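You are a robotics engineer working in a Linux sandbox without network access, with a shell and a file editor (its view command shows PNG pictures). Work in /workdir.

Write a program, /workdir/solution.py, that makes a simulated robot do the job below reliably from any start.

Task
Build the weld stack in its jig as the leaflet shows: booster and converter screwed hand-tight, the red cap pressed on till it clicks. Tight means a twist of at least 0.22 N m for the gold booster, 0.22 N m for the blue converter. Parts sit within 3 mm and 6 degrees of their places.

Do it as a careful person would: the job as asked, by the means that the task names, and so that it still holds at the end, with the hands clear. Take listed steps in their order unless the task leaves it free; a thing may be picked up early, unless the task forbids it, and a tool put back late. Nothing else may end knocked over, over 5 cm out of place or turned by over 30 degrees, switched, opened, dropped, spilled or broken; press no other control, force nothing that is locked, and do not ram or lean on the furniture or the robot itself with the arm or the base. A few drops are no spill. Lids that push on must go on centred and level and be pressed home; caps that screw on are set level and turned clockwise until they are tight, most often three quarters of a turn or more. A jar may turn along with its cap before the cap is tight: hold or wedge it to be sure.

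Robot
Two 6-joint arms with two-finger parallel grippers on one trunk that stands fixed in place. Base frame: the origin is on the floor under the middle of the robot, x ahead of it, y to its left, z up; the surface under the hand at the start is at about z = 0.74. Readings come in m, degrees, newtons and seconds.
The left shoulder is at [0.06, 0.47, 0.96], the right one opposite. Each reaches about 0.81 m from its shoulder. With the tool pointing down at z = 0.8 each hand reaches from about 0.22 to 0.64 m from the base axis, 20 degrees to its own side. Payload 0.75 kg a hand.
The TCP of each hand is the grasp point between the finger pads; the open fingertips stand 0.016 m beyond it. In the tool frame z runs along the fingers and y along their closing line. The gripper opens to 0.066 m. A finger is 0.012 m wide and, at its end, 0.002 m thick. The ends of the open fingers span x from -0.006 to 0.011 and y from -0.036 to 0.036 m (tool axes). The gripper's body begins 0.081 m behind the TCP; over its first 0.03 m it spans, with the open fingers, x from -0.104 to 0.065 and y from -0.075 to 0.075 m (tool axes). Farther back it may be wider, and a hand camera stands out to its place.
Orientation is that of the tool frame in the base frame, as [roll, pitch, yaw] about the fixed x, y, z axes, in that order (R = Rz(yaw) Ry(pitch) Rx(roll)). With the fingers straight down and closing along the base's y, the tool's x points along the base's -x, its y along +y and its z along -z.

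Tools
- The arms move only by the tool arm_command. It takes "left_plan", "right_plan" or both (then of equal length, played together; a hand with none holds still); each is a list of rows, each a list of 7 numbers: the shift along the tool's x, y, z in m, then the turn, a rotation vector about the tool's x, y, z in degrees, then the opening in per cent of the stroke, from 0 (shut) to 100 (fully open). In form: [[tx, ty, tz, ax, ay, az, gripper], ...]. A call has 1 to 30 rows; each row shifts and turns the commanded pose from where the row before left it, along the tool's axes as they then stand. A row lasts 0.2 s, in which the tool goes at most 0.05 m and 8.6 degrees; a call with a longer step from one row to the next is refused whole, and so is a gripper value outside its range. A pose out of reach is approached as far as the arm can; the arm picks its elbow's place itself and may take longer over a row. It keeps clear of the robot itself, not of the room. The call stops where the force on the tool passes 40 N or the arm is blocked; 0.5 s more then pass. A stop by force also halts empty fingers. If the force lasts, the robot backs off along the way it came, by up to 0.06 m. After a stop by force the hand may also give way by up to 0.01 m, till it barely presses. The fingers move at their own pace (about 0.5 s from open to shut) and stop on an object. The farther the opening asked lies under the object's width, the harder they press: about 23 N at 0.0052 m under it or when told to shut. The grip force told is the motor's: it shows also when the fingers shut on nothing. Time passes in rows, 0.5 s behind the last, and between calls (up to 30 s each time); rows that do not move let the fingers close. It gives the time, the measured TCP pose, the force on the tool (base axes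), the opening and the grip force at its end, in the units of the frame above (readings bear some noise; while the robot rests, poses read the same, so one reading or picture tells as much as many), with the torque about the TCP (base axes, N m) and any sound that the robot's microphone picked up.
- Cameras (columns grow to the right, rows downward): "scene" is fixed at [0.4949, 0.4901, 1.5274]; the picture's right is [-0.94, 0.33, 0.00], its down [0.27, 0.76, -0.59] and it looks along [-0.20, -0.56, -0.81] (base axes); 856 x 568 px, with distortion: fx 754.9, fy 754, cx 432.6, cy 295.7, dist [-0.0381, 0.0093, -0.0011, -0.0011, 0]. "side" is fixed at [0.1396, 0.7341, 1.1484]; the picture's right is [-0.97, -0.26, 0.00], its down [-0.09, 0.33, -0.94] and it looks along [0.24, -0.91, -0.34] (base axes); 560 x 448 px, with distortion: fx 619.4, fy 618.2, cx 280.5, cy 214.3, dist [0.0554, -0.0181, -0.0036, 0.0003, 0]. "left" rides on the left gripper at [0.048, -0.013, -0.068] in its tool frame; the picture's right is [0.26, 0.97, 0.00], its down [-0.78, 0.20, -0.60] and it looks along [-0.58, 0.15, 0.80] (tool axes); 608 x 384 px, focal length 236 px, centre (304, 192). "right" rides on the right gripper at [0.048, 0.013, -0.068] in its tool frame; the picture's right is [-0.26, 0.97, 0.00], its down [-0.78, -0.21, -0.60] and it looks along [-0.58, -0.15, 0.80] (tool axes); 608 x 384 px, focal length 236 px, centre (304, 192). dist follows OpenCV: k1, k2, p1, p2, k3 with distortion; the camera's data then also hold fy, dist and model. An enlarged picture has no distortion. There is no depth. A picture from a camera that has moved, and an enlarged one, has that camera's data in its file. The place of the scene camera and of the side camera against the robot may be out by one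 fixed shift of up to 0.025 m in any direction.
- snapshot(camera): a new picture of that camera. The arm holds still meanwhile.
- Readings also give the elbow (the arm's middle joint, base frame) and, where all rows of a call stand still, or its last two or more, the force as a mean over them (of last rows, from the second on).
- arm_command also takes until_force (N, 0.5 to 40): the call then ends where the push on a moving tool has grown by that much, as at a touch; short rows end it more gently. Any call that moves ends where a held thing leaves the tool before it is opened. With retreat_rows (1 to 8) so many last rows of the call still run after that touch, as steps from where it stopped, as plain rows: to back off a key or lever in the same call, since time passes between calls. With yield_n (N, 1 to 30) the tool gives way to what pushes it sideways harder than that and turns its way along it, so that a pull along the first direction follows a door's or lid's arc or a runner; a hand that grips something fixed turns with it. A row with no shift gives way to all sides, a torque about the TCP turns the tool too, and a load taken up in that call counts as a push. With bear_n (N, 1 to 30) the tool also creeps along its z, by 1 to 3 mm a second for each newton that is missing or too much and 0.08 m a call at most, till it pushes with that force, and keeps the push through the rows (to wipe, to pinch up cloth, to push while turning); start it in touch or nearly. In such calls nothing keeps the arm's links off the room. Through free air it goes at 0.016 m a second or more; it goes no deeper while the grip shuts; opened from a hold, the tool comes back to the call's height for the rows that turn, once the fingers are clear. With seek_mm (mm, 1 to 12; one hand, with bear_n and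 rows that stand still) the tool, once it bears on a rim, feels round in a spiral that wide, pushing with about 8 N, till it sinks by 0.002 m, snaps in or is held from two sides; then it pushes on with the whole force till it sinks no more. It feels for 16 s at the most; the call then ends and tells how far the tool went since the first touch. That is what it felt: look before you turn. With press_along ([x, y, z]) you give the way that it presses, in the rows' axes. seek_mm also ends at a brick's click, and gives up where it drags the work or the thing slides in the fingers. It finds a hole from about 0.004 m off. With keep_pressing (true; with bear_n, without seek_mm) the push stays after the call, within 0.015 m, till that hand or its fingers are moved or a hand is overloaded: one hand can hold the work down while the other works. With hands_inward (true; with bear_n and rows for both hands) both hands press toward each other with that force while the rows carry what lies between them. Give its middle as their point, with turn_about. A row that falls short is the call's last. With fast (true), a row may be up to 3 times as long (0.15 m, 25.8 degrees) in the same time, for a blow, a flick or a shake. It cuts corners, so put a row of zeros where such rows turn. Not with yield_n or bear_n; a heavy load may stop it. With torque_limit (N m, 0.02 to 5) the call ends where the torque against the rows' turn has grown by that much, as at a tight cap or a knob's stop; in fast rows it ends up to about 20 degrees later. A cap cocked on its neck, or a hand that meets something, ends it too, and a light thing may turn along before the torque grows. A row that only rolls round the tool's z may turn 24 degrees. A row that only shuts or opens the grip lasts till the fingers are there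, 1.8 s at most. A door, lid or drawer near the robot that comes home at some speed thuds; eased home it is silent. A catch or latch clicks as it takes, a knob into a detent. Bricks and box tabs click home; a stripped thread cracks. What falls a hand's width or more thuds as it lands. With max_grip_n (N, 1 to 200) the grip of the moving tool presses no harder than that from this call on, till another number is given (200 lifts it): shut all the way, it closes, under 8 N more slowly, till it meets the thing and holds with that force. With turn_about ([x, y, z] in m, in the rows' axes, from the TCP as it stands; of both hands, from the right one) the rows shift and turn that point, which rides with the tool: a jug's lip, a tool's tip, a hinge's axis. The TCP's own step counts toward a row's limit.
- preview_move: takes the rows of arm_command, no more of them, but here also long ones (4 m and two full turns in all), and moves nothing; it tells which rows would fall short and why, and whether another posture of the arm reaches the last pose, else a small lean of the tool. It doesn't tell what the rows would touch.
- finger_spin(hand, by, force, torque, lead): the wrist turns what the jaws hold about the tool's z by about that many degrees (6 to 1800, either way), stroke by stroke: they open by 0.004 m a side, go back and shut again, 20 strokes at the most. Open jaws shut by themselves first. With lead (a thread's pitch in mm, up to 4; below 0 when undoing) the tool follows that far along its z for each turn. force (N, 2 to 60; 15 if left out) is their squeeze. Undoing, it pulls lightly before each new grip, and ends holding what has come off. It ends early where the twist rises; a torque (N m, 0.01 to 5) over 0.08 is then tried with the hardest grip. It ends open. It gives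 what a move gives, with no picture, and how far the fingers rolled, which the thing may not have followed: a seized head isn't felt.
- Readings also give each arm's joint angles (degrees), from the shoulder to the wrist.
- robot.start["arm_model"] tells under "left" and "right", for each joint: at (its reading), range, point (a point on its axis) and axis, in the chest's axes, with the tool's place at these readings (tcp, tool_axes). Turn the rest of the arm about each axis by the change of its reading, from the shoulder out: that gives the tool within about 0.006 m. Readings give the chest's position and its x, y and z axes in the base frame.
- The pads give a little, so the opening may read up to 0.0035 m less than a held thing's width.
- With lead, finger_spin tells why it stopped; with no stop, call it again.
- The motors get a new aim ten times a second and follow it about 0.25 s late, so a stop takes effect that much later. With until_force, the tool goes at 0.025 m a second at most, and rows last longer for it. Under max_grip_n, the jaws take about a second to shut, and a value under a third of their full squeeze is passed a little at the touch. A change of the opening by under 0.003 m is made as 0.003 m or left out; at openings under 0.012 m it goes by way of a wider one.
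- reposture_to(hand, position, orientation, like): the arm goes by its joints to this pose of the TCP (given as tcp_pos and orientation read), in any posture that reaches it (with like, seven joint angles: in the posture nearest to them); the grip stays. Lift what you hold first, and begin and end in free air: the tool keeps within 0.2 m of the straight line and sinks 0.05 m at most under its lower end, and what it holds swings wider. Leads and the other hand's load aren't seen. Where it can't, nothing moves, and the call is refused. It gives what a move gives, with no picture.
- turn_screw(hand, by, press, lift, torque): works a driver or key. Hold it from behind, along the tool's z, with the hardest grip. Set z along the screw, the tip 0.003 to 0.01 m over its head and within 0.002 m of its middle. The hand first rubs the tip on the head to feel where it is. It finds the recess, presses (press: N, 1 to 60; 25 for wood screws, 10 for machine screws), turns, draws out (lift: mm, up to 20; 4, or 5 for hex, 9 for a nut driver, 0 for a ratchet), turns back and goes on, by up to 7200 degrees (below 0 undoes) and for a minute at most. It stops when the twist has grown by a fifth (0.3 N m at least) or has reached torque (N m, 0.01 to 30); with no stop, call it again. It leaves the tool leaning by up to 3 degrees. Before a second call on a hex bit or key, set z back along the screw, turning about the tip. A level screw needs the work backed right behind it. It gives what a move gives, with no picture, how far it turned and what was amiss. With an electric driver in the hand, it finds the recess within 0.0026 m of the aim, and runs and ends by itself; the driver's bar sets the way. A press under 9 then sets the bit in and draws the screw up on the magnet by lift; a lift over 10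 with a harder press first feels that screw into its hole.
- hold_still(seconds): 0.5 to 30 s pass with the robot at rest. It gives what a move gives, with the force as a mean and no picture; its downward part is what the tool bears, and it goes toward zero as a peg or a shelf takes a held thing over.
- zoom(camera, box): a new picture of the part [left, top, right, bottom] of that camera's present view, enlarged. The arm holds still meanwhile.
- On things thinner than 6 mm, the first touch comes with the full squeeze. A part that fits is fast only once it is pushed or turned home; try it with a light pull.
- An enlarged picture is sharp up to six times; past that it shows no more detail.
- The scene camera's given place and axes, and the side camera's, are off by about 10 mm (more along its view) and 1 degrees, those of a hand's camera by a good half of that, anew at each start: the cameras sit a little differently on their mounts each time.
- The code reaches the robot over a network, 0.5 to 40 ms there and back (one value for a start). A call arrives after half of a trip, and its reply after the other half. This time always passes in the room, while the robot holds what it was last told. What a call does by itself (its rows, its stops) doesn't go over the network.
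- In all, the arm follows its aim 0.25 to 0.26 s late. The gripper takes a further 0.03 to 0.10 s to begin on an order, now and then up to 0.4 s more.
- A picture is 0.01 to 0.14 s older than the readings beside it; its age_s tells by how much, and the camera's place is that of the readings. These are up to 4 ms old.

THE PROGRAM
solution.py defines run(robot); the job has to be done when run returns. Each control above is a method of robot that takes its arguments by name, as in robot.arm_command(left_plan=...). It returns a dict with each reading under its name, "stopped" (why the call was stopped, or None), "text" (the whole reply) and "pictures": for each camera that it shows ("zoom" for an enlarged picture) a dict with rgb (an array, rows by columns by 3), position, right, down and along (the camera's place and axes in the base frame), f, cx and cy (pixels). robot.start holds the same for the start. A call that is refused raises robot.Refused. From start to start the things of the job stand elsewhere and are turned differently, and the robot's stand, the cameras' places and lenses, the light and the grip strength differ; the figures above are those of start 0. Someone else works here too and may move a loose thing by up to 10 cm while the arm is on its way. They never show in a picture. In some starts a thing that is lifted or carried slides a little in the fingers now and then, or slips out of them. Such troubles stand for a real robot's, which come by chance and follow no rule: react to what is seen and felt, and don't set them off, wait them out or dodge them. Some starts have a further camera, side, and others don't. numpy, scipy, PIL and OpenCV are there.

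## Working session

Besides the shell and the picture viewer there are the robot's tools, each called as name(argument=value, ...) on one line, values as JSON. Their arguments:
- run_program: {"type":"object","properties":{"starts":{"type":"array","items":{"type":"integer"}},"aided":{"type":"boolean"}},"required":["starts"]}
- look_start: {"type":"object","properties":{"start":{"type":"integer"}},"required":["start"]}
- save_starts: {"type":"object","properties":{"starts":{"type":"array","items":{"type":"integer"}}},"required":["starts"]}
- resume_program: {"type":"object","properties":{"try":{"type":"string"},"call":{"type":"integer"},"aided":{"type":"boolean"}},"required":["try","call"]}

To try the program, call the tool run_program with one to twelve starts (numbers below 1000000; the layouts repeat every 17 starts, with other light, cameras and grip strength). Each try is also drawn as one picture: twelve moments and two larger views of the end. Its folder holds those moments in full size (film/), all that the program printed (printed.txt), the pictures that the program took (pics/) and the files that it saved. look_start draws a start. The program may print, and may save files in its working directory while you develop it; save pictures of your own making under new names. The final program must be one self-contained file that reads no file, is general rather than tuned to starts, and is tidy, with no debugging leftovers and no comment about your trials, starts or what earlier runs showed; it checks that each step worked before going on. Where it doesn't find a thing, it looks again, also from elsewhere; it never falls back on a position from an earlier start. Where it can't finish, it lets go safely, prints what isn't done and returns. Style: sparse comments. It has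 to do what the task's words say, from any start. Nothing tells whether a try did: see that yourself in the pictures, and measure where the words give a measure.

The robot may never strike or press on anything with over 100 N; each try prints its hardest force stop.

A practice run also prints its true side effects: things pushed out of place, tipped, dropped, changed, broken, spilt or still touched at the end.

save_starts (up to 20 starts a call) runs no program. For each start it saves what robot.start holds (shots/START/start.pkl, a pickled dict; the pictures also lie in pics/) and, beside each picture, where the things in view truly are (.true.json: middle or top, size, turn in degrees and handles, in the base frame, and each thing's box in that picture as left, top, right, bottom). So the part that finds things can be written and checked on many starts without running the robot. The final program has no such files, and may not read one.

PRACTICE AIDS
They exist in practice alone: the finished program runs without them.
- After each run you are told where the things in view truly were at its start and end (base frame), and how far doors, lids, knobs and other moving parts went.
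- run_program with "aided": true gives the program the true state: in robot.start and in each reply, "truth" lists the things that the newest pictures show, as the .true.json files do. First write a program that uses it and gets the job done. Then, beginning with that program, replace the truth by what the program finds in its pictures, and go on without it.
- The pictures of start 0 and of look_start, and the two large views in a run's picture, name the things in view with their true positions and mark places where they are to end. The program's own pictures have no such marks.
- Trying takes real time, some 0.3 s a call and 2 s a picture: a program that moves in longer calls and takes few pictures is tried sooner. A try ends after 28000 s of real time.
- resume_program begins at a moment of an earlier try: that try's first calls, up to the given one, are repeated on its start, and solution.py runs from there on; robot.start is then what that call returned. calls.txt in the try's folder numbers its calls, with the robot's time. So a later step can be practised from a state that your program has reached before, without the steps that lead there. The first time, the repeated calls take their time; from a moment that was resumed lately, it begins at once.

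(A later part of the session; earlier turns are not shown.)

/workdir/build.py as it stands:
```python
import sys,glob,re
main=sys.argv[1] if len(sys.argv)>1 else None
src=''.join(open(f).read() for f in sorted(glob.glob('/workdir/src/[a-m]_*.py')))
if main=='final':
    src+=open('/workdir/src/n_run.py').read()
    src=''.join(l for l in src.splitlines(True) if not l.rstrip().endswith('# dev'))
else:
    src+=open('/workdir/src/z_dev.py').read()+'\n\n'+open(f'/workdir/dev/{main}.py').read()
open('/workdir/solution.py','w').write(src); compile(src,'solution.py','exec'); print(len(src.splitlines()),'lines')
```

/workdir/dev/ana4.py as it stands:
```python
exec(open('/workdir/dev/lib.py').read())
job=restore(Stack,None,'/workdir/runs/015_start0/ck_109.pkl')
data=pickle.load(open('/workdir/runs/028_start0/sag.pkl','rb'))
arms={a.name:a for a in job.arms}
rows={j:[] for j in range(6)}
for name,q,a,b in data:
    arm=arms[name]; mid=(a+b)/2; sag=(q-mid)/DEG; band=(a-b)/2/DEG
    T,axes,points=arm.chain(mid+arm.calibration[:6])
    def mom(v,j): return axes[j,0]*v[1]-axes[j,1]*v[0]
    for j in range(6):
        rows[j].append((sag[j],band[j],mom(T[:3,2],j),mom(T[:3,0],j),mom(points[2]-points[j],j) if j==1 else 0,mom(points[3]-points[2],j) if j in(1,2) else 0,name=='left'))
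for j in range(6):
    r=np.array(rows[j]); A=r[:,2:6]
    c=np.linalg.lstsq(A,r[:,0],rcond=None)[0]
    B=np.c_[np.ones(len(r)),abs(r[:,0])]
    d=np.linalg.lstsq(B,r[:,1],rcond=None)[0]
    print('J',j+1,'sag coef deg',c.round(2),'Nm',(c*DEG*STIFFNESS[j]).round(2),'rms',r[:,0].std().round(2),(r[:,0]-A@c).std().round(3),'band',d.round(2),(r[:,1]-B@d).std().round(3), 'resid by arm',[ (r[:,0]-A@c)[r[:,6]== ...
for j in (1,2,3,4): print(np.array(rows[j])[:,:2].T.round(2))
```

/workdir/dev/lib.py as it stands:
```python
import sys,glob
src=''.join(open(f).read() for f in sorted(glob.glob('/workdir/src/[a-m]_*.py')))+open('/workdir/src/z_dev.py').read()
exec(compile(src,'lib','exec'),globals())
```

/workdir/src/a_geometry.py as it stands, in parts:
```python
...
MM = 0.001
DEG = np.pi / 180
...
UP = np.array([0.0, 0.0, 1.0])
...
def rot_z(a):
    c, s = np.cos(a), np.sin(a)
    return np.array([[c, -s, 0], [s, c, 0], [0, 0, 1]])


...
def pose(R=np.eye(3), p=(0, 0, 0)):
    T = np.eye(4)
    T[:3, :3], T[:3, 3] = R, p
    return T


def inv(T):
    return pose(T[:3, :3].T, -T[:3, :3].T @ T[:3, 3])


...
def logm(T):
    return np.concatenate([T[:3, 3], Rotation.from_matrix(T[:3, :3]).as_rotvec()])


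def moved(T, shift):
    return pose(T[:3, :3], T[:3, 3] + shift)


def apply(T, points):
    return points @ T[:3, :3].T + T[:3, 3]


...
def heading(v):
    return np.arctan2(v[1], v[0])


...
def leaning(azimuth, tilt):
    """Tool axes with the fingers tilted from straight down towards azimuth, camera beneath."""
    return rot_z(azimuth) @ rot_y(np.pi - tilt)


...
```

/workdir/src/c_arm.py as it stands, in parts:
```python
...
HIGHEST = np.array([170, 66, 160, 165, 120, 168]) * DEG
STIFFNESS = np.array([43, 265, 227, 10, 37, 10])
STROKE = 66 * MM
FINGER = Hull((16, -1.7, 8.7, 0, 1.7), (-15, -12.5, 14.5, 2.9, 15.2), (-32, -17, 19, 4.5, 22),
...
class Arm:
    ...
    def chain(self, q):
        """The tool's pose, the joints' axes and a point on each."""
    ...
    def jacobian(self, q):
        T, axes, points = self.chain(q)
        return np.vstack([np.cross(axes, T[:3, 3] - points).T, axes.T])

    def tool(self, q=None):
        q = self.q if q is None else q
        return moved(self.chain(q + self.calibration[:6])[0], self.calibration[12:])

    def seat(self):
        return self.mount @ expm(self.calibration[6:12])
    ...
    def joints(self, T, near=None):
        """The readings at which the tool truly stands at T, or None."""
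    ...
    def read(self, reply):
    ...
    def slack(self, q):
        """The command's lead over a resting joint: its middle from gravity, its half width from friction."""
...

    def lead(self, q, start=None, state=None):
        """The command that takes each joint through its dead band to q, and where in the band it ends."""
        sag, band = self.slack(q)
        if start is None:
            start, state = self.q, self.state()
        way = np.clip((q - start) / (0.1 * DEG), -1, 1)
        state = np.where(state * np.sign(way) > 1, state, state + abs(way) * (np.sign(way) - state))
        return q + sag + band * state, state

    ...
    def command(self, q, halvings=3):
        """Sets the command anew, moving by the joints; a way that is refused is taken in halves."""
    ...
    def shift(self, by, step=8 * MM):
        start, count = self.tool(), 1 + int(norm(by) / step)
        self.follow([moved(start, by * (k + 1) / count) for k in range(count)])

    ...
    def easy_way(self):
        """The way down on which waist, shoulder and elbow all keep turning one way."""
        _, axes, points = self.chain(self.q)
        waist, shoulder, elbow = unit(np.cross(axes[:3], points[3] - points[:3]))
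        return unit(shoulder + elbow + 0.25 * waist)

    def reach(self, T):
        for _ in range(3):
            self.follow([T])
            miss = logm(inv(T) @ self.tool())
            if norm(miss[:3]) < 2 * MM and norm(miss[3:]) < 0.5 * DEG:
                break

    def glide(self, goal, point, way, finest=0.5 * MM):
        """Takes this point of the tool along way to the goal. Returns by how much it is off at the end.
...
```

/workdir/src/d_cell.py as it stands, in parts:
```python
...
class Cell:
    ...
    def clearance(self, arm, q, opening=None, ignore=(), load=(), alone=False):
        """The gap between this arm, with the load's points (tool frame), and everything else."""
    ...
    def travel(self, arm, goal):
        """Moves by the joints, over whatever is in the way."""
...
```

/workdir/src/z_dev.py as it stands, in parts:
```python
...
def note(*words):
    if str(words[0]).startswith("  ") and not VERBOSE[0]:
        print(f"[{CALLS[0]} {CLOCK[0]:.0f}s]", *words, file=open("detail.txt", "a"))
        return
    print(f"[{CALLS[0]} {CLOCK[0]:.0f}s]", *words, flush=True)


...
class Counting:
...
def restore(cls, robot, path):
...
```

```bash
cd /workdir && cat runs/030_start0/detail.txt
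```

```text
[134 145s]   follow [ 0.21 -0.17  0.95 -0.91  0.    0.18] lead [ 0.07 -3.97 -0.27  0.03 -0.13  0.38]
[135 146s]   follow [ 0.08  0.15  0.58 -0.48 -0.08 -0.18] lead [ 0.22 -3.81  0.46  0.22 -0.21  0.08]
[136 146s]   follow [ 0.06 -0.09  0.16 -0.39  0.01  0.02] lead [ 0.24 -1.06  0.21  0.31 -0.72 -0.19]
[137 147s]   follow [ 0.02 -0.15  0.34 -1.67  0.26 -0.17] lead [ 0.2  -1.1   0.36  0.93 -0.54 -0.35]
[138 148s]   follow [ 0.04  0.05  0.03 -0.83 -0.33  0.11] lead [ 0.22 -3.72  0.05  0.04 -0.45 -0.14]
[139 148s]   follow [ 0.01  0.17 -0.04 -0.55  0.18  0.01] lead [ 0.19 -2.07 -0.01  0.13 -0.64  0.21]
[140 150s]   glide 22.6 [ 3.8 -7.3 -0.8] lag 0.0 q [ 39.92  44.62  62.64  29.63  57.61 -62.59] lead [ 0.06 -0.99 -0.4   0.89 -0.29 -0.09]
[141 151s]   glide 19.1 [ 3.5 -5.9 -0.7] lag 0.5 q [ 39.59  44.65  63.47  30.64  57.05 -63.62] lead [-0.06 -0.89 -0.64  0.23 -0.13  0.05]
[142 152s]   glide 16.6 [ 1.4 -3.1 -0.3] lag 1.8 q [ 39.25  44.65  64.08  31.01  56.58 -64.4 ] lead [-0.1  -0.78 -0.64  0.19 -0.08  0.02]
[143 153s]   glide 14.9 [-0.1 -2.5 -0. ] lag 3.5 q [ 39.11  44.83  64.17  31.23  56.33 -64.87] lead [-0.13 -0.9  -0.14  0.24 -0.3  -0.07]
[144 154s]   glide 12.6 [-0.8 -1.8  0.1] lag 4.1 q [ 39.03  44.88  64.58  31.47  55.88 -65.37] lead [-0.13 -0.92 -0.02  0.22 -0.3  -0.01]
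[145 155s]   glide 10.0 [-0.7 -0.8  0.1] lag 4.1 q [ 38.99  44.88  65.1   31.65  55.47 -65.65] lead [-0.09 -0.91 -0.05  0.21 -0.29 -0.05]
[146 156s]   glide 6.9 [-0.2  0.3  0. ] lag 2.9 q [ 38.99  44.87  65.71  31.83  55.02 -65.98] lead [-0.07 -0.91 -0.26  0.18 -0.19  0.04]
[147 158s]   glide 5.1 [-0.   0.9  0. ] lag 2.6 q [ 38.98  44.89  66.    31.93  54.8  -66.09] lead [-0.02 -0.86 -0.42  0.14 -0.16  0.07]
[148 160s]   glide 4.4 [-0.1  1.2  0. ] lag 2.9 q [ 38.97  44.95  66.01  31.9   54.79 -66.1 ] lead [ 0.04 -0.82 -0.41  0.21 -0.28  0.04]
[149 161s]   glide 3.9 [-0.2  1.3  0.1] lag 3.3 q [ 38.97  44.96  66.09  31.92  54.69 -66.08] lead [ 0.11 -0.77 -0.44  0.22 -0.31  0.02]
[150 163s]   glide 3.1 [-0.4  1.1  0.1] lag 3.2 q [ 39.    45.05  66.1   31.92  54.58 -66.09] lead [ 0.17 -0.78 -0.44  0.23 -0.32  0.05]
[151 164s]   glide 2.0 [-0.6  0.5  0.1] lag 2.7 q [ 39.12  45.08  66.25  31.85  54.19 -66.1 ] lead [ 0.12 -0.77 -0.55  0.31 -0.03  0.08]
[152 166s]   glide 0.2 [ 0.1  0.2 -0. ] lag 1.5 q [ 39.2   45.25  66.23  31.85  54.18 -66.05] lead [ 0.09 -0.93 -0.44  0.34 -0.12  0.02]
[153 167s]   follow [ 0.25  0.89 -0.61 -0.68  0.65  0.45] lead [ 0.4  -2.88 -1.87 -0.02  0.52  0.66]
[154 168s]   follow [ 0.15  0.86 -0.34 -0.48  0.37  0.16] lead [ 0.33 -0.09 -1.72  0.19  0.32  0.41]
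[155 168s]   follow [ 0.11 -0.17  0.15 -0.35  0.02 -0.03] lead [ 0.29 -0.67 -1.27  0.31 -0.01  0.24]
[156 169s]   follow [ 0.21 -0.04  0.09 -2.03  0.22  0.22] lead [ 0.39 -0.71 -0.06  0.52 -0.64  0.02]
[157 170s]   follow [ 0.14 -0.08 -0.09 -0.62  0.22  0.23] lead [ 0.32 -2.15 -0.13  0.03  0.08  0.44]
[158 171s]   follow [ 0.    0.   -0.04 -0.42  0.12  0.13] lead [ 0.18 -3.48 -1.12  0.23  0.08  0.39]
[159 172s]   glide 21.3 [ 3.9 -7.2 -0.8] lag 0.0 q [ 42.49  42.67  62.19  28.15  58.71 -58.88] lead [ 0.09 -1.62 -0.43  0.61 -0.28  0.07]
[160 173s]   glide 18.8 [ 2.3 -5.2 -0.5] lag 1.5 q [ 42.22  42.68  62.78  28.54  58.26 -59.8 ] lead [-0.08 -1.5  -0.44  0.56 -0.23  0.15]
[161 174s]   glide 18.2 [ 1.  -4.  -0.2] lag 4.7 q [ 42.03  42.66  63.01  28.74  58.08 -60.09] lead [-0.16 -1.42 -0.05  0.66 -0.52 -0.23]
[162 175s]   glide 14.6 [-0.3 -1.8  0. ] lag 4.7 q [ 41.82  42.68  63.75  29.05  57.5  -60.71] lead [-0.13 -1.38 -0.16  0.61 -0.45 -0.18]
[163 176s]   glide 13.6 [-1.1 -1.8  0.2] lag 6.6 q [ 41.78  42.7   63.99  29.21  57.09 -60.98] lead [-0.12 -1.38  0.14  0.64 -0.52 -0.27]
[164 178s]   glide 10.8 [-1.1 -1.   0.2] lag 6.5 q [ 41.78  42.67  64.59  29.35  56.58 -61.24] lead [-0.1  -1.36  0.09  0.68 -0.47 -0.32]
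[165 179s]   glide 9.3 [-1.2 -1.   0.2] lag 7.1 q [ 41.77  42.68  64.89  29.54  56.27 -61.65] lead [-0.06 -1.39  0.24  0.62 -0.56 -0.14]
[166 180s]   glide 6.4 [-1.1  0.1  0.2] lag 6.1 q [ 41.75  42.69  65.4   29.63  55.87 -61.75] lead [-0.01 -1.41  0.1   0.65 -0.49 -0.23]
[167 181s]   glide 5.1 [-1.1  0.2  0.2] lag 6.1 q [ 41.77  42.7   65.64  29.7   55.6  -61.77] lead [ 0.04 -1.45  0.16  0.65 -0.48 -0.29]
[168 183s]   glide 4.6 [-1.   0.3  0.2] lag 6.6 q [ 41.78  42.73  65.68  29.73  55.58 -61.79] lead [ 0.11 -1.51  0.34  0.67 -0.67 -0.33]
[169 184s]   glide 2.2 [ 0.1  0.6 -0. ] lag 5.1 q [ 41.86  42.71  66.11  29.81  55.29 -61.87] lead [ 0.1  -1.51  0.11  0.63 -0.57 -0.29]
[170 186s]   glide 1.8 [ 0.2  0.6 -0. ] lag 5.2 q [ 41.87  42.74  66.14  29.81  55.28 -61.88] lead [ 0.12 -1.48  0.1   0.65 -0.63 -0.3 ]
[171 188s]   glide 1.4 [ 0.6  0.5 -0.1] lag 5.3 q [ 41.9   42.74  66.18  29.85  55.27 -61.88] lead [ 0.11 -1.45  0.07  0.63 -0.68 -0.3 ]
[172 189s]   glide 1.1 [ 0.4  0.4 -0.1] lag 5.5 q [ 41.92  42.77  66.19  29.84  55.19 -61.98] lead [ 0.09 -1.41  0.05  0.65 -0.65 -0.24]
[173 191s]   glide 0.8 [-0.   0.5  0. ] lag 5.7 q [ 41.88  42.8   66.25  29.92  55.08 -62.08] lead [ 0.13 -1.37 -0.02  0.59 -0.58 -0.17]
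[174 192s]   glide 0.5 [-0. -0.  0.] lag 5.9 q [ 41.93  42.83  66.26  29.91  54.96 -62.07] lead [ 0.1  -1.36 -0.01  0.61 -0.52 -0.2 ]
[175 194s]   glide 0.2 [ 0.3  0.2 -0.1] lag 6.1 q [ 41.94  42.8   66.33  29.9   54.98 -62.07] lead [ 0.1  -1.33 -0.    0.66 -0.63 -0.25]
[176 194s]   follow [-0.08  0.02  0.11 -0.63  0.31 -0.08] lead [-0.22 -0.96 -1.11  0.06  0.16  0.12]
[177 195s]   follow [-0.04 -0.17 -0.09 -0.52  0.1   0.17] lead [-0.22 -1.12 -0.24  0.16  0.07  0.04]
[178 196s]   follow [-0.02 -0.1   0.41 -0.32 -0.03 -0.32] lead [-0.2  -3.93 -0.71  0.37 -0.06 -0.11]
[179 197s]   follow [-0.21  0.11  0.09 -2.03  0.61  0.02] lead [-0.07 -0.87 -0.03  0.58 -0.25 -0.18]
[180 198s]   follow [-0.22  0.   -0.32 -0.24  0.64 -0.14] lead [-0.36 -0.85 -0.37  0.43  0.51 -0.23]
[181 198s]   follow [ 0.02 -0.09 -0.23 -0.43  0.37  0.15] lead [-0.16 -0.95 -1.44  0.26  0.32 -0.09]
[182 200s]   glide 18.3 [ 2.4 -5.4 -0.6] lag 0.0 q [ 40.87  46.04  58.32  28.42  59.97 -60.19] lead [ 0.02 -0.84 -0.55  0.5  -0.28  0.39]
[183 201s]   glide 17.4 [ 1.7 -5.2 -0.4] lag 2.7 q [ 40.81  46.11  58.41  28.51  59.79 -60.28] lead [-0.21 -0.82 -0.07  0.68 -0.54 -0.17]
[184 202s]   glide 13.3 [-0.5 -2.6 -0. ] lag 2.1 q [ 40.52  46.2   59.12  28.83  59.13 -61.01] lead [-0.17 -0.82 -0.27  0.6  -0.3  -0.05]
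[185 203s]   glide 11.0 [-1.4 -1.   0.2] lag 2.4 q [ 40.39  46.3   59.4   28.93  58.9  -61.36] lead [-0.1  -0.9  -0.06  0.67 -0.48 -0.04]
[186 204s]   glide 8.1 [-1.7 -0.7  0.2] lag 1.8 q [ 40.37  46.51  59.57  29.02  58.64 -61.39] lead [-0.03 -1.12  0.22  0.7  -0.62 -0.23]
[187 205s]   glide 5.7 [-2.  -0.   0.3] lag 1.0 q [ 40.36  46.58  59.91  29.09  58.3  -61.59] lead [ 0.05 -1.23  0.25  0.72 -0.6  -0.15]
[188 207s]   glide 2.5 [-1.   0.7  0.2] lag 0.0 q [ 40.41  46.57  60.49  29.21  57.9  -61.68] lead [ 0.1  -1.24 -0.07  0.65 -0.46 -0.1 ]
[189 208s]   glide 1.9 [-0.8  0.9  0.2] lag 0.0 q [ 40.41  46.6   60.51  29.23  57.92 -61.7 ] lead [ 0.18 -1.29  0.01  0.63 -0.59 -0.05]
[190 210s]   glide 1.3 [ 0.3  0.1 -0. ] lag 0.0 q [ 40.54  46.62  60.55  29.23  57.91 -61.7 ] lead [ 0.12 -1.3   0.04  0.63 -0.68 -0.02]
[191 211s]   glide 1.2 [ 0.1 -0.1 -0. ] lag 0.3 q [ 40.56  46.63  60.56  29.2   57.8  -61.69] lead [ 0.1  -1.26  0.01  0.68 -0.6  -0.06]
[192 213s]   glide 0.9 [ 0.1 -0.2 -0. ] lag 0.5 q [ 40.57  46.68  60.54  29.21  57.8  -61.69] lead [ 0.09 -1.28  0.09  0.7  -0.66 -0.11]
[193 214s]   glide 0.6 [-0.1 -0.5  0. ] lag 0.8 q [ 40.59  46.71  60.56  29.22  57.67 -61.69] lead [ 0.06 -1.29  0.15  0.72 -0.61 -0.17]
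[194 216s]   glide 0.1 [-0.1 -0.5  0. ] lag 0.8 q [ 40.6   46.73  60.61  29.22  57.6  -61.7 ] lead [ 0.04 -1.32  0.19  0.75 -0.62 -0.23]
```

```bash
cd /workdir && cat > dev/t3.py <<'EOF'
def run(robot):
    job=restore(Stack,Counting(robot),'/workdir/runs/021_start0/ck_132.pkl')
    arm=job.arms[0]; job.arms[1].weight=0; arm.weight=0; arm.aim=None
    rng=np.random.default_rng(1); data=[]
    arm.shift(UP*0.1)
    n=0
    while n<14:
        p=np.array([rng.uniform(.35,.47),-arm.side*rng.uniform(.05,.3),rng.uniform(.98,1.02)])
        R=leaning(heading(p-arm.shoulder)+rng.uniform(-80,80)*DEG,rng.uniform(10,60)*DEG)@rot_z(rng.uniform(-20,20)*DEG)
        q=arm.joints(pose(R,p))
        if q is None or abs(q[4])<20*DEG or job.clearance(arm,q)<0.06: continue
        try:
            job.travel(arm,q)
            out=[]; ex=[]
            for s in (1,-1):
                arm.command(q+s*4*DEG); arm.command(q); r=arm.read(job.robot.hold_still(seconds=1.0)); out.append(arm.q.copy()); ex.append(np.r_[r['right_force'],r['right_wrist_torque']])
        except Trouble as e:
            note(e); continue
        data.append((arm.name,q,out[0],out[1])); n+=1
        J=arm.jacobian(q)
        note('lead',((q-out[0])/DEG).round(2),((q-out[1])/DEG).round(2),'tau',(J.T@ex[0]).round(2),(J.T@ex[1]).round(2),((ex[0]+ex[1])/2).round(2))
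    pickle.dump(data,open('sag.pkl','wb'))
EOF
python3 build.py t3
```

```text
1481 lines
```

resume_program(try="021_start0", call=132)

```text
start 0: the program ran to its end; ended at 267 s after 104 calls; force stops 0; side effects: stack horn is still touched; picture: runs/031_start0/film.png
truly, at the start (base frame, m): silver horn middle [0.361, 0.04, 0.778], turned 89.0 degrees; copper washer middle [0.545, 0.14, 0.756], turned -84.0 degrees; black mounting ring middle [0.323, 0.185, 0.747], turned 24.0 degrees; copper washer middle [0.551, 0.082, 0.756], turned -84.0 degrees; gold booster middle [0.548, -0.131, 0.761], turned -93.0 degrees; blue converter middle [0.45, -0.147, 0.761], turned 111.0 degrees; red dust cap middle [0.361, -0.085, 0.748], turned 89.0 degrees; washer holder middle [0.548, 0.111, 0.749], turned -84.0 degrees; leaflet middle [0.71, -0.041, 0.873], turned -87.0 degrees
truly, at the end (base frame, m): silver horn middle [0.452, -0.277, 0.977], turned -4.0 degrees; copper washer middle [0.545, 0.14, 0.756], turned -84.0 degrees; black mounting ring middle [0.323, 0.185, 0.747], turned 24.0 degrees; copper washer middle [0.551, 0.082, 0.756], turned -84.0 degrees; gold booster middle [0.548, -0.131, 0.761], turned -93.0 degrees; blue converter middle [0.45, -0.147, 0.761], turned 111.0 degrees; red dust cap middle [0.361, -0.085, 0.748], turned 89.0 degrees; leaflet middle [0.71, -0.041, 0.873], turned -87.0 degrees
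s] lead [-0.   -2.18 -0.77 -0.34 -0.28  0.24] [ 0.04 -0.48 -0.02  0.22 -0.05 -0.15] tau [-0.34  1.48  0.84 -0.1  -0.02  0.04] [ 0.03  1.    0.72 -0.   -0.08 -0.  ] [ 1.    0.25 -3.15  0.   -0.03 -0.02]
[164 182s] lead [-0.11 -2.54 -0.95 -0.63 -0.41 -0.14] [ 0.19 -0.46 -0.35 -0.2   0.36  0.24] tau [0.11 2.31 1.99 0.47 0.44 0.02] [-0.22  1.08  0.77  0.07  0.07 -0.01] [-0.05 -0.15 -3.65 -0.02 -0.01 -0.02]
[171 190s] lead [-0.12 -2.54 -1.12 -0.3  -0.13 -0.1 ] [ 0.18 -0.58 -0.44 -0.12  0.12  0.3 ] tau [ 0.04  1.89  1.34  0.13  0.18 -0.  ] [-0.02  1.15  1.07  0.08  0.19 -0.02] [-0.35 -0.2  -3.35 -0.02 -0.03  0.01]
[178 198s] lead [-0.04 -2.84 -0.91  0.3  -0.39  0.03] [ 0.16 -0.64 -0.23  0.53  0.19  0.24] tau [-0.21  2.43  1.8  -0.61  0.26 -0.02] [-0.4   1.    0.74 -0.42  0.01 -0.06] [ 0.2  -0.75 -3.4  -0.02 -0.02  0.04]
[187 209s] lead [-0.08 -2.32 -0.83 -0.79 -0.02  0.08] [ 0.06 -0.57 -0.02 -0.31  0.27  0.08] tau [-0.13  2.01  1.31  0.58 -0.16 -0.01] [-0.09  0.85  0.26  0.09 -0.36 -0.01] [ 0.95  0.55 -3.55 -0.02  0.02 -0.01]
[194 217s] lead [-0.13 -2.6  -1.04 -0.05 -0.44 -0.15] [ 0.26 -0.6  -0.07 -0.23 -0.05  0.58] tau [0.11 2.54 2.04 0.02 0.65 0.01] [-0.07  1.2   0.73 -0.06  0.03 -0.02] [ 0.25  0.3  -3.7  -0.   -0.    0.  ]
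[201 225s] lead [-0.17 -2.13 -0.93  0.19 -0.38 -0.06] [ 0.13 -0.32 -0.16  0.28  0.2   0.14] tau [-0.12  1.79  1.52 -0.27  0.15 -0.03] [ 0.03  0.56  0.4  -0.08 -0.08 -0.03] [ 0.3  -0.05 -3.2   0.04  0.01  0.03]
[208 233s] lead [-0.12 -2.61 -0.97  0.45  0.03  0.07] [ 0.18 -0.67 -0.1   0.9   0.26  0.16] tau [ 0.13  2.24  1.74 -0.8   0.08  0.01] [-0.05  1.19  0.79 -0.47 -0.17 -0.  ] [-0.45 -0.3  -3.7  -0.04 -0.05 -0.04]
[215 241s] lead [-0.13 -2.72 -1.16  0.07 -0.09  0.15] [-0.05 -0.51 -0.3   0.57  0.42 -0.05] tau [ 0.07  2.49  2.16 -0.61  0.35  0.03] [-0.28  0.82  0.48 -0.24 -0.14 -0.02] [-0.05 -0.45 -3.2  -0.04  0.02  0.02]
[222 249s] lead [-0.05 -2.41 -0.92  0.09 -0.08 -0.06] [ 0.11 -0.49 -0.2   0.31  0.14  0.23] tau [-0.11  2.24  1.69 -0.38  0.04  0.01] [-0.14  0.84  0.74 -0.25  0.02 -0.06] [-0.05 -0.5  -3.95  0.02 -0.02  0.02]
[229 259s] lead [-0.1  -3.04 -0.75 -0.63 -0.27 -0.06] [ 0.16 -0.74 -0.02 -0.69  0.13  0.15] tau [-0.25  2.22  1.07  0.53 -0.22 -0.  ] [ 0.14  1.16  0.83  0.45 -0.03  0.  ] [ 0.25  0.05 -3.5   0.03  0.03  0.  ]
[236 267s] lead [-0.12 -2.33 -0.8  -0.8  -0.37 -0.03] [ 0.13 -0.34 -0.14 -0.55  0.26  0.18] tau [ 0.5   2.22  1.89  0.8  -0.05  0.03] [-0.37  0.74  0.94  0.25  0.15  0.01] [-0.65 -0.15 -3.7   0.03  0.    0.  ]
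```

```bash
cd /workdir && sed -i 's/028_start0/031_start0/' dev/ana4.py && python3 dev/ana4.py
```

```text
J 1 sag coef deg [0. 0. 0. 0.] Nm [0. 0. 0. 0.] rms 0.04 0.04 band [0.11 0.12] 0.049 resid by arm [np.float64(0.01), np.float64(nan)] [np.float64(0.0), np.float64(nan)]
J 2 sag coef deg [ 0.17 -0.01  4.16  3.47] Nm [ 0.77 -0.05 19.22 16.06] rms 0.19 0.036 band [0.38 0.41] 0.051 resid by arm [np.float64(-0.0), np.float64(nan)] [np.float64(-0.0), np.float64(nan)]
J 3 sag coef deg [0.51 0.08 0.   1.56] Nm [2.02 0.3  0.   6.17] rms 0.13 0.102 band [0.32 0.09] 0.055 resid by arm [np.float64(0.0), np.float64(nan)] [np.float64(0.0), np.float64(nan)]
J 4 sag coef deg [ 0.89 -0.03  0.    0.  ] Nm [ 0.16 -0.01  0.    0.  ] rms 0.45 0.068 band [0.11 0.05] 0.102 resid by arm [np.float64(-0.05), np.float64(nan)] [np.float64(0.0), np.float64(nan)]
J 5 sag coef deg [ 0.13 -0.13  0.    0.  ] Nm [ 0.09 -0.09  0.    0.  ] rms 0.11 0.074 band [ 0.26 -0.38] 0.083 resid by arm [np.float64(0.02), np.float64(nan)] [np.float64(-0.0), np.float64(nan)]
J 6 sag coef deg [0.   0.39 0.   0.  ] Nm [0.   0.07 0.   0.  ] rms 0.09 0.094 band [-0.02  1.23] 0.108 resid by arm [np.float64(0.04), np.float64(nan)] [np.float64(0.0), np.float64(nan)]
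[[-1.45 -1.89 -1.33 -1.5  -1.56 -1.74 -1.45 -1.6  -1.22 -1.64 -1.61 -1.45 -1.89 -1.33]
 [ 1.02  1.16  0.85  1.04  0.98  1.1   0.87  1.    0.9   0.97  1.11  0.96  1.15  0.99]]
[[-0.42 -0.3  -0.39 -0.65 -0.78 -0.57 -0.42 -0.56 -0.55 -0.54 -0.73 -0.56 -0.39 -0.47]
 [ 0.28  0.31  0.38  0.3   0.34  0.34  0.4   0.49  0.39  0.44  0.43  0.36  0.36  0.33]]
[[ 0.45 -0.67 -0.06 -0.41 -0.21  0.42 -0.55 -0.14  0.24  0.68  0.32  0.2  -0.66 -0.67]
 [ 0.11  0.15  0.28  0.21  0.09  0.12  0.24 -0.09  0.05  0.22  0.25  0.11 -0.03  0.13]]
[[-0.01  0.03 -0.16 -0.02 -0.01 -0.1   0.12 -0.25 -0.09  0.15  0.16  0.03 -0.07 -0.06]
 [ 0.3   0.27  0.11  0.39  0.13  0.29  0.15  0.2   0.29  0.12  0.26  0.11  0.2   0.32]]/workdir/dev/ana4.py:17: RuntimeWarning: Mean of empty slice.
  print('J',j+1,'sag coef deg',c.round(2),'Nm',(c*DEG*STIFFNESS[j]).round(2),'rms',r[:,0].std().round(2),(r[:,0]-A@c).std().round(3),'band',d.round(2),(r[:,1]-B@d).std().round(3), 'resid by arm',[ (r[:,0]-A@c)[r[:,6]==k].mean().round(2) for k in (0,1)],[ (r[:,1]-B@d)[r[:,6]==k].mean().round(2) for k in (0,1)])
numpy/_core/_methods.py:144: RuntimeWarning: invalid value encountered in scalar divide
  ret = ret.dtype.type(ret / rcount)
```

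```bash
cd /workdir && python3 - <<'EOF'
p='src/c_arm.py'; s=open(p).read()
a=s.index("        T, axes, points = self.chain(q)\n        elbow, hand"); b=s.index("    def lead(self")
s=s[:a]+'''        T, axes, points = self.chain(q)
        elbow, wrist, tcp = (np.cross(p - points, axes)[:, 2] for p in (points[2], points[3], T[:3, 3]))
        sag = -(elbow * (0, 1.35, 0, 0, 0, 0) + wrist * (0, 2.2, 1.45, 0, 0, 0) + tcp * (0, 0, 0, 2.5, 1.25, 0)
                + tcp * (0, 0.23, 0.15, 0.55, 0.2, 0) * self.weight)
        band = np.array([0.12, 0.43 + 0.46 * abs(sag[1]), 0.34, 0.16, 0.26, 0.16])
        return sag * DEG + self.droop, band * DEG

'''+s[b:]
s=s.replace("STIFFNESS = np.array([43, 265, 227, 10, 37, 10])\n","")
open(p,'w').write(s)
EOF
cat > dev/t3.py <<'EOF'
def run(robot):
    job=restore(Stack,Counting(robot),'/workdir/runs/021_start0/ck_132.pkl')
    arm=job.arms[0]; job.arms[1].weight=0; arm.weight=3.6; arm.aim=None; arm.droop*=0
    horn=job.horn; rng=np.random.default_rng(0)
    T0=arm.tool(); point=horn.pose[:3,3]
    note(arm.q/DEG, arm.easy_way(), [x/DEG for x in arm.slack(arm.q)])
    for k in range(12):
        goal=moved(T0,np.array([rng.uniform(-20,10),rng.uniform(-20,10),rng.uniform(5,30)])*MM)
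        way=arm.easy_way()
        arm.reach(moved(goal,-way*0.035)); arm.reach(moved(goal,-way*0.022))
        off=arm.glide(apply(goal,point),point,way)
        note(k,(off/MM).round(2),(logm(goal@inv(arm.tool()))[3:]/DEG).round(2))
EOF
python3 build.py t3
```

```text
1468 lines
```

resume_program(try="021_start0", call=132)

```text
start 0: the program ran to its end; ended at 394 s after 205 calls; force stops 0; side effects: stack horn is still touched; stack horn does not stay where it was left; picture: runs/032_start0/film.png
truly, at the start (base frame, m): silver horn middle [0.361, 0.04, 0.778], turned 89.0 degrees; copper washer middle [0.545, 0.14, 0.756], turned -84.0 degrees; black mounting ring middle [0.323, 0.185, 0.747], turned 24.0 degrees; copper washer middle [0.551, 0.082, 0.756], turned -84.0 degrees; gold booster middle [0.548, -0.131, 0.761], turned -93.0 degrees; blue converter middle [0.45, -0.147, 0.761], turned 111.0 degrees; red dust cap middle [0.361, -0.085, 0.748], turned 89.0 degrees; washer holder middle [0.548, 0.111, 0.749], turned -84.0 degrees; leaflet middle [0.71, -0.041, 0.873], turned -87.0 degrees
truly, at the end (base frame, m): silver horn middle [0.466, -0.016, 0.829], turned 90.0 degrees; copper washer middle [0.545, 0.14, 0.756], turned -84.0 degrees; black mounting ring middle [0.323, 0.185, 0.747], turned 24.0 degrees; copper washer middle [0.551, 0.082, 0.756], turned -84.0 degrees; gold booster middle [0.548, -0.131, 0.761], turned -93.0 degrees; blue converter middle [0.45, -0.147, 0.761], turned 111.0 degrees; red dust cap middle [0.361, -0.085, 0.748], turned 89.0 degrees; washer holder middle [0.548, 0.111, 0.749], turned -84.0 degrees; leaflet middle [0.71, -0.041, 0.873], turned -87.0 degrees
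[132 0s] [ 40.9464  48.3155  60.8047  27.9201  56.1067 -62.3913] [-0.1693  0.0212 -0.9853] [array([ 0.    , -2.0599, -0.595 ,  0.3285, -0.0762,  0.    ]), array([0.12  , 1.3776, 0.34  , 0.16  , 0.26  , 0.16  ])]
[147 160s] 0 [0.08 0.84 0.34] [ 0.17 -0.13 -0.2 ]
[162 179s] 1 [0.32 0.23 0.13] [ 0.45 -0.23 -0.04]
[180 201s] 2 [0.39 0.14 0.67] [ 0.42 -0.14 -0.27]
[200 224s] 3 [1.07 1.06 0.14] [-0.08  0.08 -0.45]
[217 246s] 4 [ 0.49 -0.72  0.29] [ 0.25 -0.13  0.12]
[232 265s] 5 [ 0.77  0.19 -0.09] [ 0.18 -0.39 -0.21]
[248 285s] 6 [ 0.5   1.1  -0.33] [-0.04 -0.05 -0.14]
[271 312s] 7 [ 0.7  -0.25  0.17] [-0.16  0.12 -0.14]
[292 337s] 8 [0.67 0.31 0.21] [-0.68  0.44 -0.08]
[306 355s] 9 [ 0.63  0.23 -0.34] [ 0.37 -0.13  0.  ]
[322 375s] 10 [0.72 1.07 0.47] [ 0.34 -0.58  0.09]
[337 394s] 11 [0.84 1.17 1.29] [ 0.26 -0.32 -0.36]
```

```bash
cd /workdir && head -70 runs/032_start0/detail.txt
```

```text
[138 148s]   glide 20.0 [-2.2 -0.1  0.4] lag 0.0 q [ 39.63  45.46  61.18  27.53  58.97 -62.38] lead [ 0.18 -0.81  0.14  0.59 -0.63 -0.27]
[139 149s]   glide 14.0 [-0.5 -0.1  0.1] lag 0.0 q [ 39.83  45.42  62.38  27.81  57.87 -62.79] lead [ 0.12 -0.8  -0.24  0.51 -0.28 -0.16]
[140 150s]   glide 11.5 [-0.3 -0.3  0. ] lag 0.3 q [ 39.89  45.41  62.9   28.02  57.28 -63.07] lead [ 0.11 -0.74 -0.31  0.44 -0.15 -0.1 ]
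[141 152s]   glide 9.7 [ 0.  -0.4 -0. ] lag 0.8 q [ 39.94  45.44  63.19  28.11  56.97 -63.19] lead [ 0.09 -0.72 -0.25  0.46 -0.21 -0.19]
[142 153s]   glide 8.1 [ 0.5 -0.2 -0.1] lag 1.1 q [ 39.98  45.43  63.51  28.2   56.7  -63.4 ] lead [ 0.05 -0.65 -0.3   0.48 -0.24 -0.16]
[143 154s]   glide 5.9 [ 0.2  0.  -0. ] lag 0.5 q [ 39.97  45.6   63.63  28.3   56.5  -63.59] lead [ 0.06 -0.69 -0.32  0.45 -0.23 -0.11]
[144 155s]   glide 4.6 [ 0.2 -0.  -0. ] lag 0.5 q [ 40.    45.65  63.78  28.34  56.29 -63.68] lead [ 0.03 -0.67 -0.38  0.47 -0.16 -0.12]
[145 157s]   glide 1.2 [ 0.2  0.7 -0. ] lag 0.0 q [ 39.99  45.96  63.79  28.34  56.27 -63.75] lead [ 0.03 -0.92 -0.32  0.51 -0.26 -0.13]
[146 158s]   glide 0.8 [ 0.2  0.6 -0. ] lag 0.0 q [ 40.    46.01  63.81  28.38  56.2  -63.81] lead [ 0.05 -0.92 -0.32  0.48 -0.25 -0.08]
[147 160s]   glide -0.3 [0.  0.8 0. ] lag 0.0 q [ 39.99  46.03  63.99  28.43  55.99 -63.97] lead [ 0.07 -0.9  -0.48  0.45 -0.11  0.07]
[151 164s]   glide 13.4 [-0.5  1.9  0.1] lag 0.0 q [ 42.41  43.28  61.98  25.83  59.38 -58.35] lead [ 0.14 -1.08 -0.08  0.56 -0.58 -0.32]
[152 165s]   glide 12.0 [-0.   0.9  0. ] lag 1.3 q [ 42.52  43.4   62.02  25.92  59.2  -58.41] lead [ 0.19 -1.   -0.01  0.52 -0.75 -0.28]
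[153 166s]   glide 10.7 [-0.3 -0.5  0. ] lag 2.4 q [ 42.62  43.53  62.09  26.01  58.81 -58.52] lead [ 0.17 -0.96  0.08  0.49 -0.69 -0.26]
[154 167s]   glide 9.3 [-0.3 -0.7  0. ] lag 3.1 q [ 42.65  43.56  62.33  26.12  58.48 -58.68] lead [ 0.16 -0.98  0.24  0.5  -0.73 -0.28]
[155 168s]   glide 7.1 [-0.  -0.5 -0. ] lag 2.8 q [ 42.68  43.58  62.72  26.24  58.12 -58.97] lead [ 0.14 -1.    0.22  0.48 -0.71 -0.18]
[156 170s]   glide 5.5 [-0.1 -0.2  0. ] lag 2.6 q [ 42.69  43.69  62.8   26.24  58.01 -58.96] lead [ 0.13 -1.1   0.39  0.55 -0.84 -0.34]
[157 171s]   glide 3.2 [ 0.3  0.2 -0. ] lag 1.4 q [ 42.71  43.72  63.18  26.35  57.71 -59.11] lead [ 0.12 -1.1   0.19  0.5  -0.71 -0.29]
[158 173s]   glide 2.4 [-0.1  0.2  0. ] lag 1.2 q [ 42.7   43.75  63.31  26.41  57.48 -59.16] lead [ 0.13 -1.07  0.04  0.45 -0.54 -0.26]
[159 174s]   glide 1.8 [ 0.1  0.2 -0. ] lag 1.1 q [ 42.71  43.77  63.36  26.42  57.45 -59.17] lead [ 0.14 -1.07  0.05  0.46 -0.59 -0.27]
[160 176s]   glide 1.3 [-0.1  0.2  0. ] lag 1.2 q [ 42.71  43.81  63.4   26.44  57.37 -59.24] lead [ 0.16 -1.05  0.01  0.45 -0.56 -0.21]
[161 178s]   glide 0.4 [ 0.2  0.3 -0. ] lag 0.7 q [ 42.74  43.84  63.5   26.47  57.29 -59.27] lead [ 0.16 -1.04 -0.07  0.43 -0.54 -0.2 ]
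[162 179s]   glide -0.2 [ 0.3  0.2 -0. ] lag 0.6 q [ 42.75  43.9   63.5   26.48  57.28 -59.27] lead [ 0.15 -1.04 -0.07  0.44 -0.58 -0.21]
[168 184s]   glide 16.1 [-0.5 -0.6  0. ] lag 0.0 q [ 40.95  46.41  57.6   26.54  60.81 -59.87] lead [ 0.06 -1.12 -0.22  0.16 -0.02  0.28]
[169 185s]   glide 14.4 [-0.1 -0.6 -0. ] lag 1.6 q [ 41.07  46.41  57.87  26.41  60.52 -59.88] lead [-0.02 -1.11  0.11  0.44 -0.29  0.02]
[170 186s]   glide 13.7 [ 0.  -0.4 -0. ] lag 3.7 q [ 41.07  46.46  57.9   26.41  60.52 -59.89] lead [-0.01 -1.11  0.54  0.58 -0.76 -0.23]
[171 187s]   glide 10.6 [ 0.5  0.9 -0. ] lag 3.4 q [ 41.07  46.49  58.36  26.4   60.25 -59.99] lead [ 0.01 -1.05  0.44  0.7  -0.9  -0.35]
[172 188s]   glide 7.8 [-0.1  1.   0.1] lag 2.6 q [ 41.08  46.75  58.43  26.45  59.99 -60.25] lead [ 0.04 -1.1   0.4   0.7  -0.87 -0.17]
[173 190s]   glide 6.4 [-0.4  1.1  0.1] lag 2.8 q [ 41.08  46.8   58.62  26.48  59.7  -60.31] lead [ 0.12 -1.02  0.25  0.7  -0.77 -0.13]
[174 192s]   glide 3.8 [ 0. -0. -0.] lag 1.5 q [ 41.24  47.02  58.69  26.51  59.37 -60.3 ] lead [ 0.04 -1.13  0.22  0.68 -0.6  -0.13]
[175 193s]   glide 3.2 [ 0.3  0.1 -0. ] lag 1.7 q [ 41.26  47.06  58.71  26.5   59.4  -60.3 ] lead [ 0.03 -1.14  0.3   0.73 -0.75 -0.2 ]
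[176 195s]   glide 2.2 [ 0.4  0.4 -0. ] lag 1.3 q [ 41.26  47.11  58.79  26.5   59.34 -60.28] lead [ 0.02 -1.13  0.23  0.75 -0.75 -0.26]
[177 196s]   glide 1.7 [ 0.4  0.3 -0.1] lag 1.3 q [ 41.28  47.16  58.8   26.51  59.28 -60.29] lead [ 0.01 -1.11  0.2   0.76 -0.74 -0.28]
[178 198s]   glide 1.3 [ 0.4  0.1 -0.1] lag 1.4 q [ 41.29  47.2   58.81  26.53  59.22 -60.3 ] lead [-0.   -1.09  0.18  0.75 -0.73 -0.3 ]
[179 199s]   glide 0.7 [ 0.4 -0.  -0.1] lag 1.4 q [ 41.29  47.21  58.9   26.6   59.1  -60.48] lead [-0.02 -1.06  0.11  0.7  -0.65 -0.16]
[180 201s]   glide -0.7 [ 0.3  0.2 -0. ] lag 0.4 q [ 41.3   47.26  59.1   26.65  58.85 -60.49] lead [-0.04 -1.06 -0.07  0.67 -0.45 -0.19]
[187 207s]   glide 21.9 [-0.2 -1.4 -0. ] lag 0.0 q [ 40.47  49.23  53.81  26.55  61.71 -60.27] lead [ 0.13 -1.14 -0.05  0.32 -0.52  0.21]
[188 208s]   glide 17.0 [ 0.1 -0.3 -0. ] lag 0.0 q [ 40.48  49.21  54.77  26.74  60.86 -60.6 ] lead [ 0.12 -1.13 -0.22  0.32 -0.36  0.14]
[189 209s]   glide 14.5 [-0.1  0.1  0. ] lag 0.9 q [ 40.48  49.2   55.31  26.89  60.3  -60.9 ] lead [ 0.14 -1.01 -0.32  0.31 -0.31  0.17]
[190 210s]   glide 13.5 [-0.7 -0.3  0.1] lag 2.8 q [ 40.48  49.33  55.3   26.95  60.1  -60.98] lead [ 0.18 -1.02  0.03  0.36 -0.54  0.06]
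[191 211s]   glide 11.3 [-0.9 -1.   0.1] lag 3.3 q [ 40.57  49.44  55.54  27.02  59.59 -61.09] lead [ 0.16 -1.12  0.29  0.41 -0.51 -0.06]
[192 212s]   glide 8.8 [-0.5 -0.6  0. ] lag 3.0 q [ 40.6   49.49  55.92  27.13  59.25 -61.28] lead [ 0.15 -1.18  0.37  0.42 -0.58 -0.08]
[193 214s]   glide 5.5 [ 0.1  0.  -0. ] lag 1.5 q [ 40.62  49.54  56.43  27.27  58.86 -61.61] lead [ 0.14 -1.23  0.19  0.37 -0.48  0.09]
[194 215s]   glide 3.8 [ 0.7  1.  -0.1] lag 0.9 q [ 40.61  49.48  56.84  27.33  58.69 -61.75] lead [ 0.16 -1.1  -0.12  0.35 -0.46  0.16]
[195 217s]   glide 3.4 [ 0.7  0.9 -0.1] lag 1.2 q [ 40.63  49.5   56.89  27.34  58.57 -61.76] lead [ 0.17 -1.05 -0.16  0.36 -0.44  0.14]
[196 218s]   glide 2.6 [ 0.6  1.  -0. ] lag 1.1 q [ 40.64  49.56  56.93  27.34  58.51 -61.78] lead [ 0.18 -1.03 -0.2   0.38 -0.45  0.13]
[197 220s]   glide 2.1 [ 0.8  1.  -0.1] lag 1.2 q [ 40.63  49.6   56.94  27.41  58.54 -61.9 ] lead [ 0.2  -1.03 -0.19  0.32 -0.54  0.24]
[198 221s]   glide 1.6 [ 0.8  1.1 -0.1] lag 1.2 q [ 40.64  49.62  56.98  27.42  58.48 -61.92] lead [ 0.21 -1.01 -0.22  0.33 -0.53  0.23]
[199 223s]   glide 1.1 [ 0.8  1.  -0.1] lag 1.2 q [ 40.65  49.65  57.02  27.42  58.4  -61.92] lead [ 0.21 -1.   -0.24  0.34 -0.52  0.22]
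[200 224s]   glide -0.2 [ 1.   1.1 -0.1] lag 0.3 q [ 40.68  49.79  56.99  27.42  58.39 -61.89] lead [ 0.2  -1.08 -0.23  0.34 -0.55  0.18]
[205 229s]   glide 16.4 [-2.2 -0.4  0.3] lag 0.0 q [ 38.75  44.52  60.16  27.01  61.05 -61.81] lead [-0.02 -1.08  0.11  0.56 -0.42 -0.28]
[206 230s]   glide 11.2 [-1.2  1.2  0.2] lag 0.0 q [ 38.77  44.48  61.2   27.19  60.32 -62.2 ] lead [ 0.08 -1.08 -0.23  0.52 -0.33 -0.12]
[207 231s]   glide 10.3 [-0.8  0.1  0.1] lag 1.4 q [ 38.91  44.47  61.38  27.21  59.97 -62.18] lead [ 0.08 -1.02 -0.11  0.57 -0.35 -0.19]
[208 232s]   glide 7.6 [-0.4  0.4  0.1] lag 0.7 q [ 38.94  44.52  61.8   27.33  59.59 -62.38] lead [ 0.11 -1.06 -0.15  0.55 -0.34 -0.14]
[209 234s]   glide 5.5 [ 0.1  0.5 -0. ] lag 0.1 q [ 39.01  44.51  62.21  27.4   59.2  -62.45] lead [ 0.09 -1.01 -0.34  0.53 -0.2  -0.15]
[210 236s]   glide 5.0 [ 0.3  0.4 -0. ] lag 0.7 q [ 39.02  44.54  62.25  27.43  59.16 -62.47] lead [ 0.12 -0.96 -0.32  0.54 -0.31 -0.18]
[211 237s]   glide 4.5 [0.1 0.3 0. ] lag 1.2 q [ 39.02  44.57  62.32  27.5   59.03 -62.61] lead [ 0.14 -0.89 -0.37  0.49 -0.29 -0.09]
[212 239s]   glide 3.8 [-0.1  0.1  0. ] lag 1.4 q [ 39.06  44.61  62.38  27.48  58.86 -62.6 ] lead [ 0.13 -0.85 -0.4   0.53 -0.23 -0.12]
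[213 240s]   glide 2.8 [ 0.6 -0.7 -0.1] lag 1.2 q [ 39.18  44.62  62.52  27.52  58.68 -62.64] lead [ 0.03 -0.83 -0.46  0.52 -0.15 -0.13]
[214 242s]   glide 2.3 [ 1.  -0.7 -0.2] lag 1.2 q [ 39.18  44.68  62.51  27.58  58.73 -62.71] lead [-0.03 -0.85 -0.39  0.5  -0.26 -0.17]
[215 243s]   glide 1.9 [ 0.6 -1.1 -0.1] lag 1.4 q [ 39.2   44.7   62.59  27.63  58.5  -62.79] lead [-0.12 -0.81 -0.46  0.49 -0.06 -0.21]
[216 245s]   glide 0.5 [ 0.5 -0.8 -0.1] lag 0.5 q [ 39.18  44.83  62.58  27.63  58.49 -62.87] lead [-0.18 -0.92 -0.38  0.53 -0.11 -0.25]
[217 246s]   glide -0.4 [ 0.4 -0.7 -0.1] lag 0.1 q [ 39.19  44.93  62.57  27.65  58.48 -62.98] lead [-0.23 -0.99 -0.3   0.56 -0.16 -0.23]
[222 251s]   glide 17.2 [ 0.8 -0.4 -0.1] lag 0.0 q [ 42.2   44.4   61.15  26.64  58.88 -59.21] lead [ 0.11 -0.73 -0.1   0.43 -0.36 -0.16]
[223 252s]   glide 13.7 [ 0.7 -0.3 -0.1] lag 0.0 q [ 42.23  44.63  61.4   26.74  58.49 -59.41] lead [ 0.07 -0.75 -0.06  0.47 -0.41 -0.23]
[224 253s]   glide 8.6 [ 0.1  0.3 -0. ] lag 0.0 q [ 42.23  45.1   61.48  26.83  58.2  -59.6 ] lead [ 0.07 -1.04  0.07  0.5  -0.47 -0.27]
[225 254s]   glide 5.9 [ 0.3  0.5 -0. ] lag 0.0 q [ 42.26  45.11  62.01  27.02  57.66 -59.89] lead [ 0.08 -0.92 -0.37  0.37 -0.14 -0.06]
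[226 256s]   glide 5.3 [ 0.5  0.6 -0. ] lag 0.6 q [ 42.27  45.16  62.    26.99  57.67 -59.88] lead [ 0.09 -0.84 -0.36  0.43 -0.27 -0.11]
[227 257s]   glide 4.6 [ 0.4  0.5 -0. ] lag 1.0 q [ 42.29  45.22  62.03  27.01  57.57 -59.95] lead [ 0.09 -0.81 -0.37  0.43 -0.28 -0.09]
[228 259s]   glide 3.9 [0.  0.3 0. ] lag 1.2 q [ 42.3   45.32  61.99  27.01  57.48 -60.  ] lead [ 0.1  -0.82 -0.32  0.46 -0.3  -0.08]
[229 260s]   glide 2.6 [ 0.4 -0.2 -0.1] lag 0.7 q [ 42.38  45.41  62.08  27.05  57.27 -60.01] lead [ 0.04 -0.83 -0.38  0.44 -0.19 -0.09]
```

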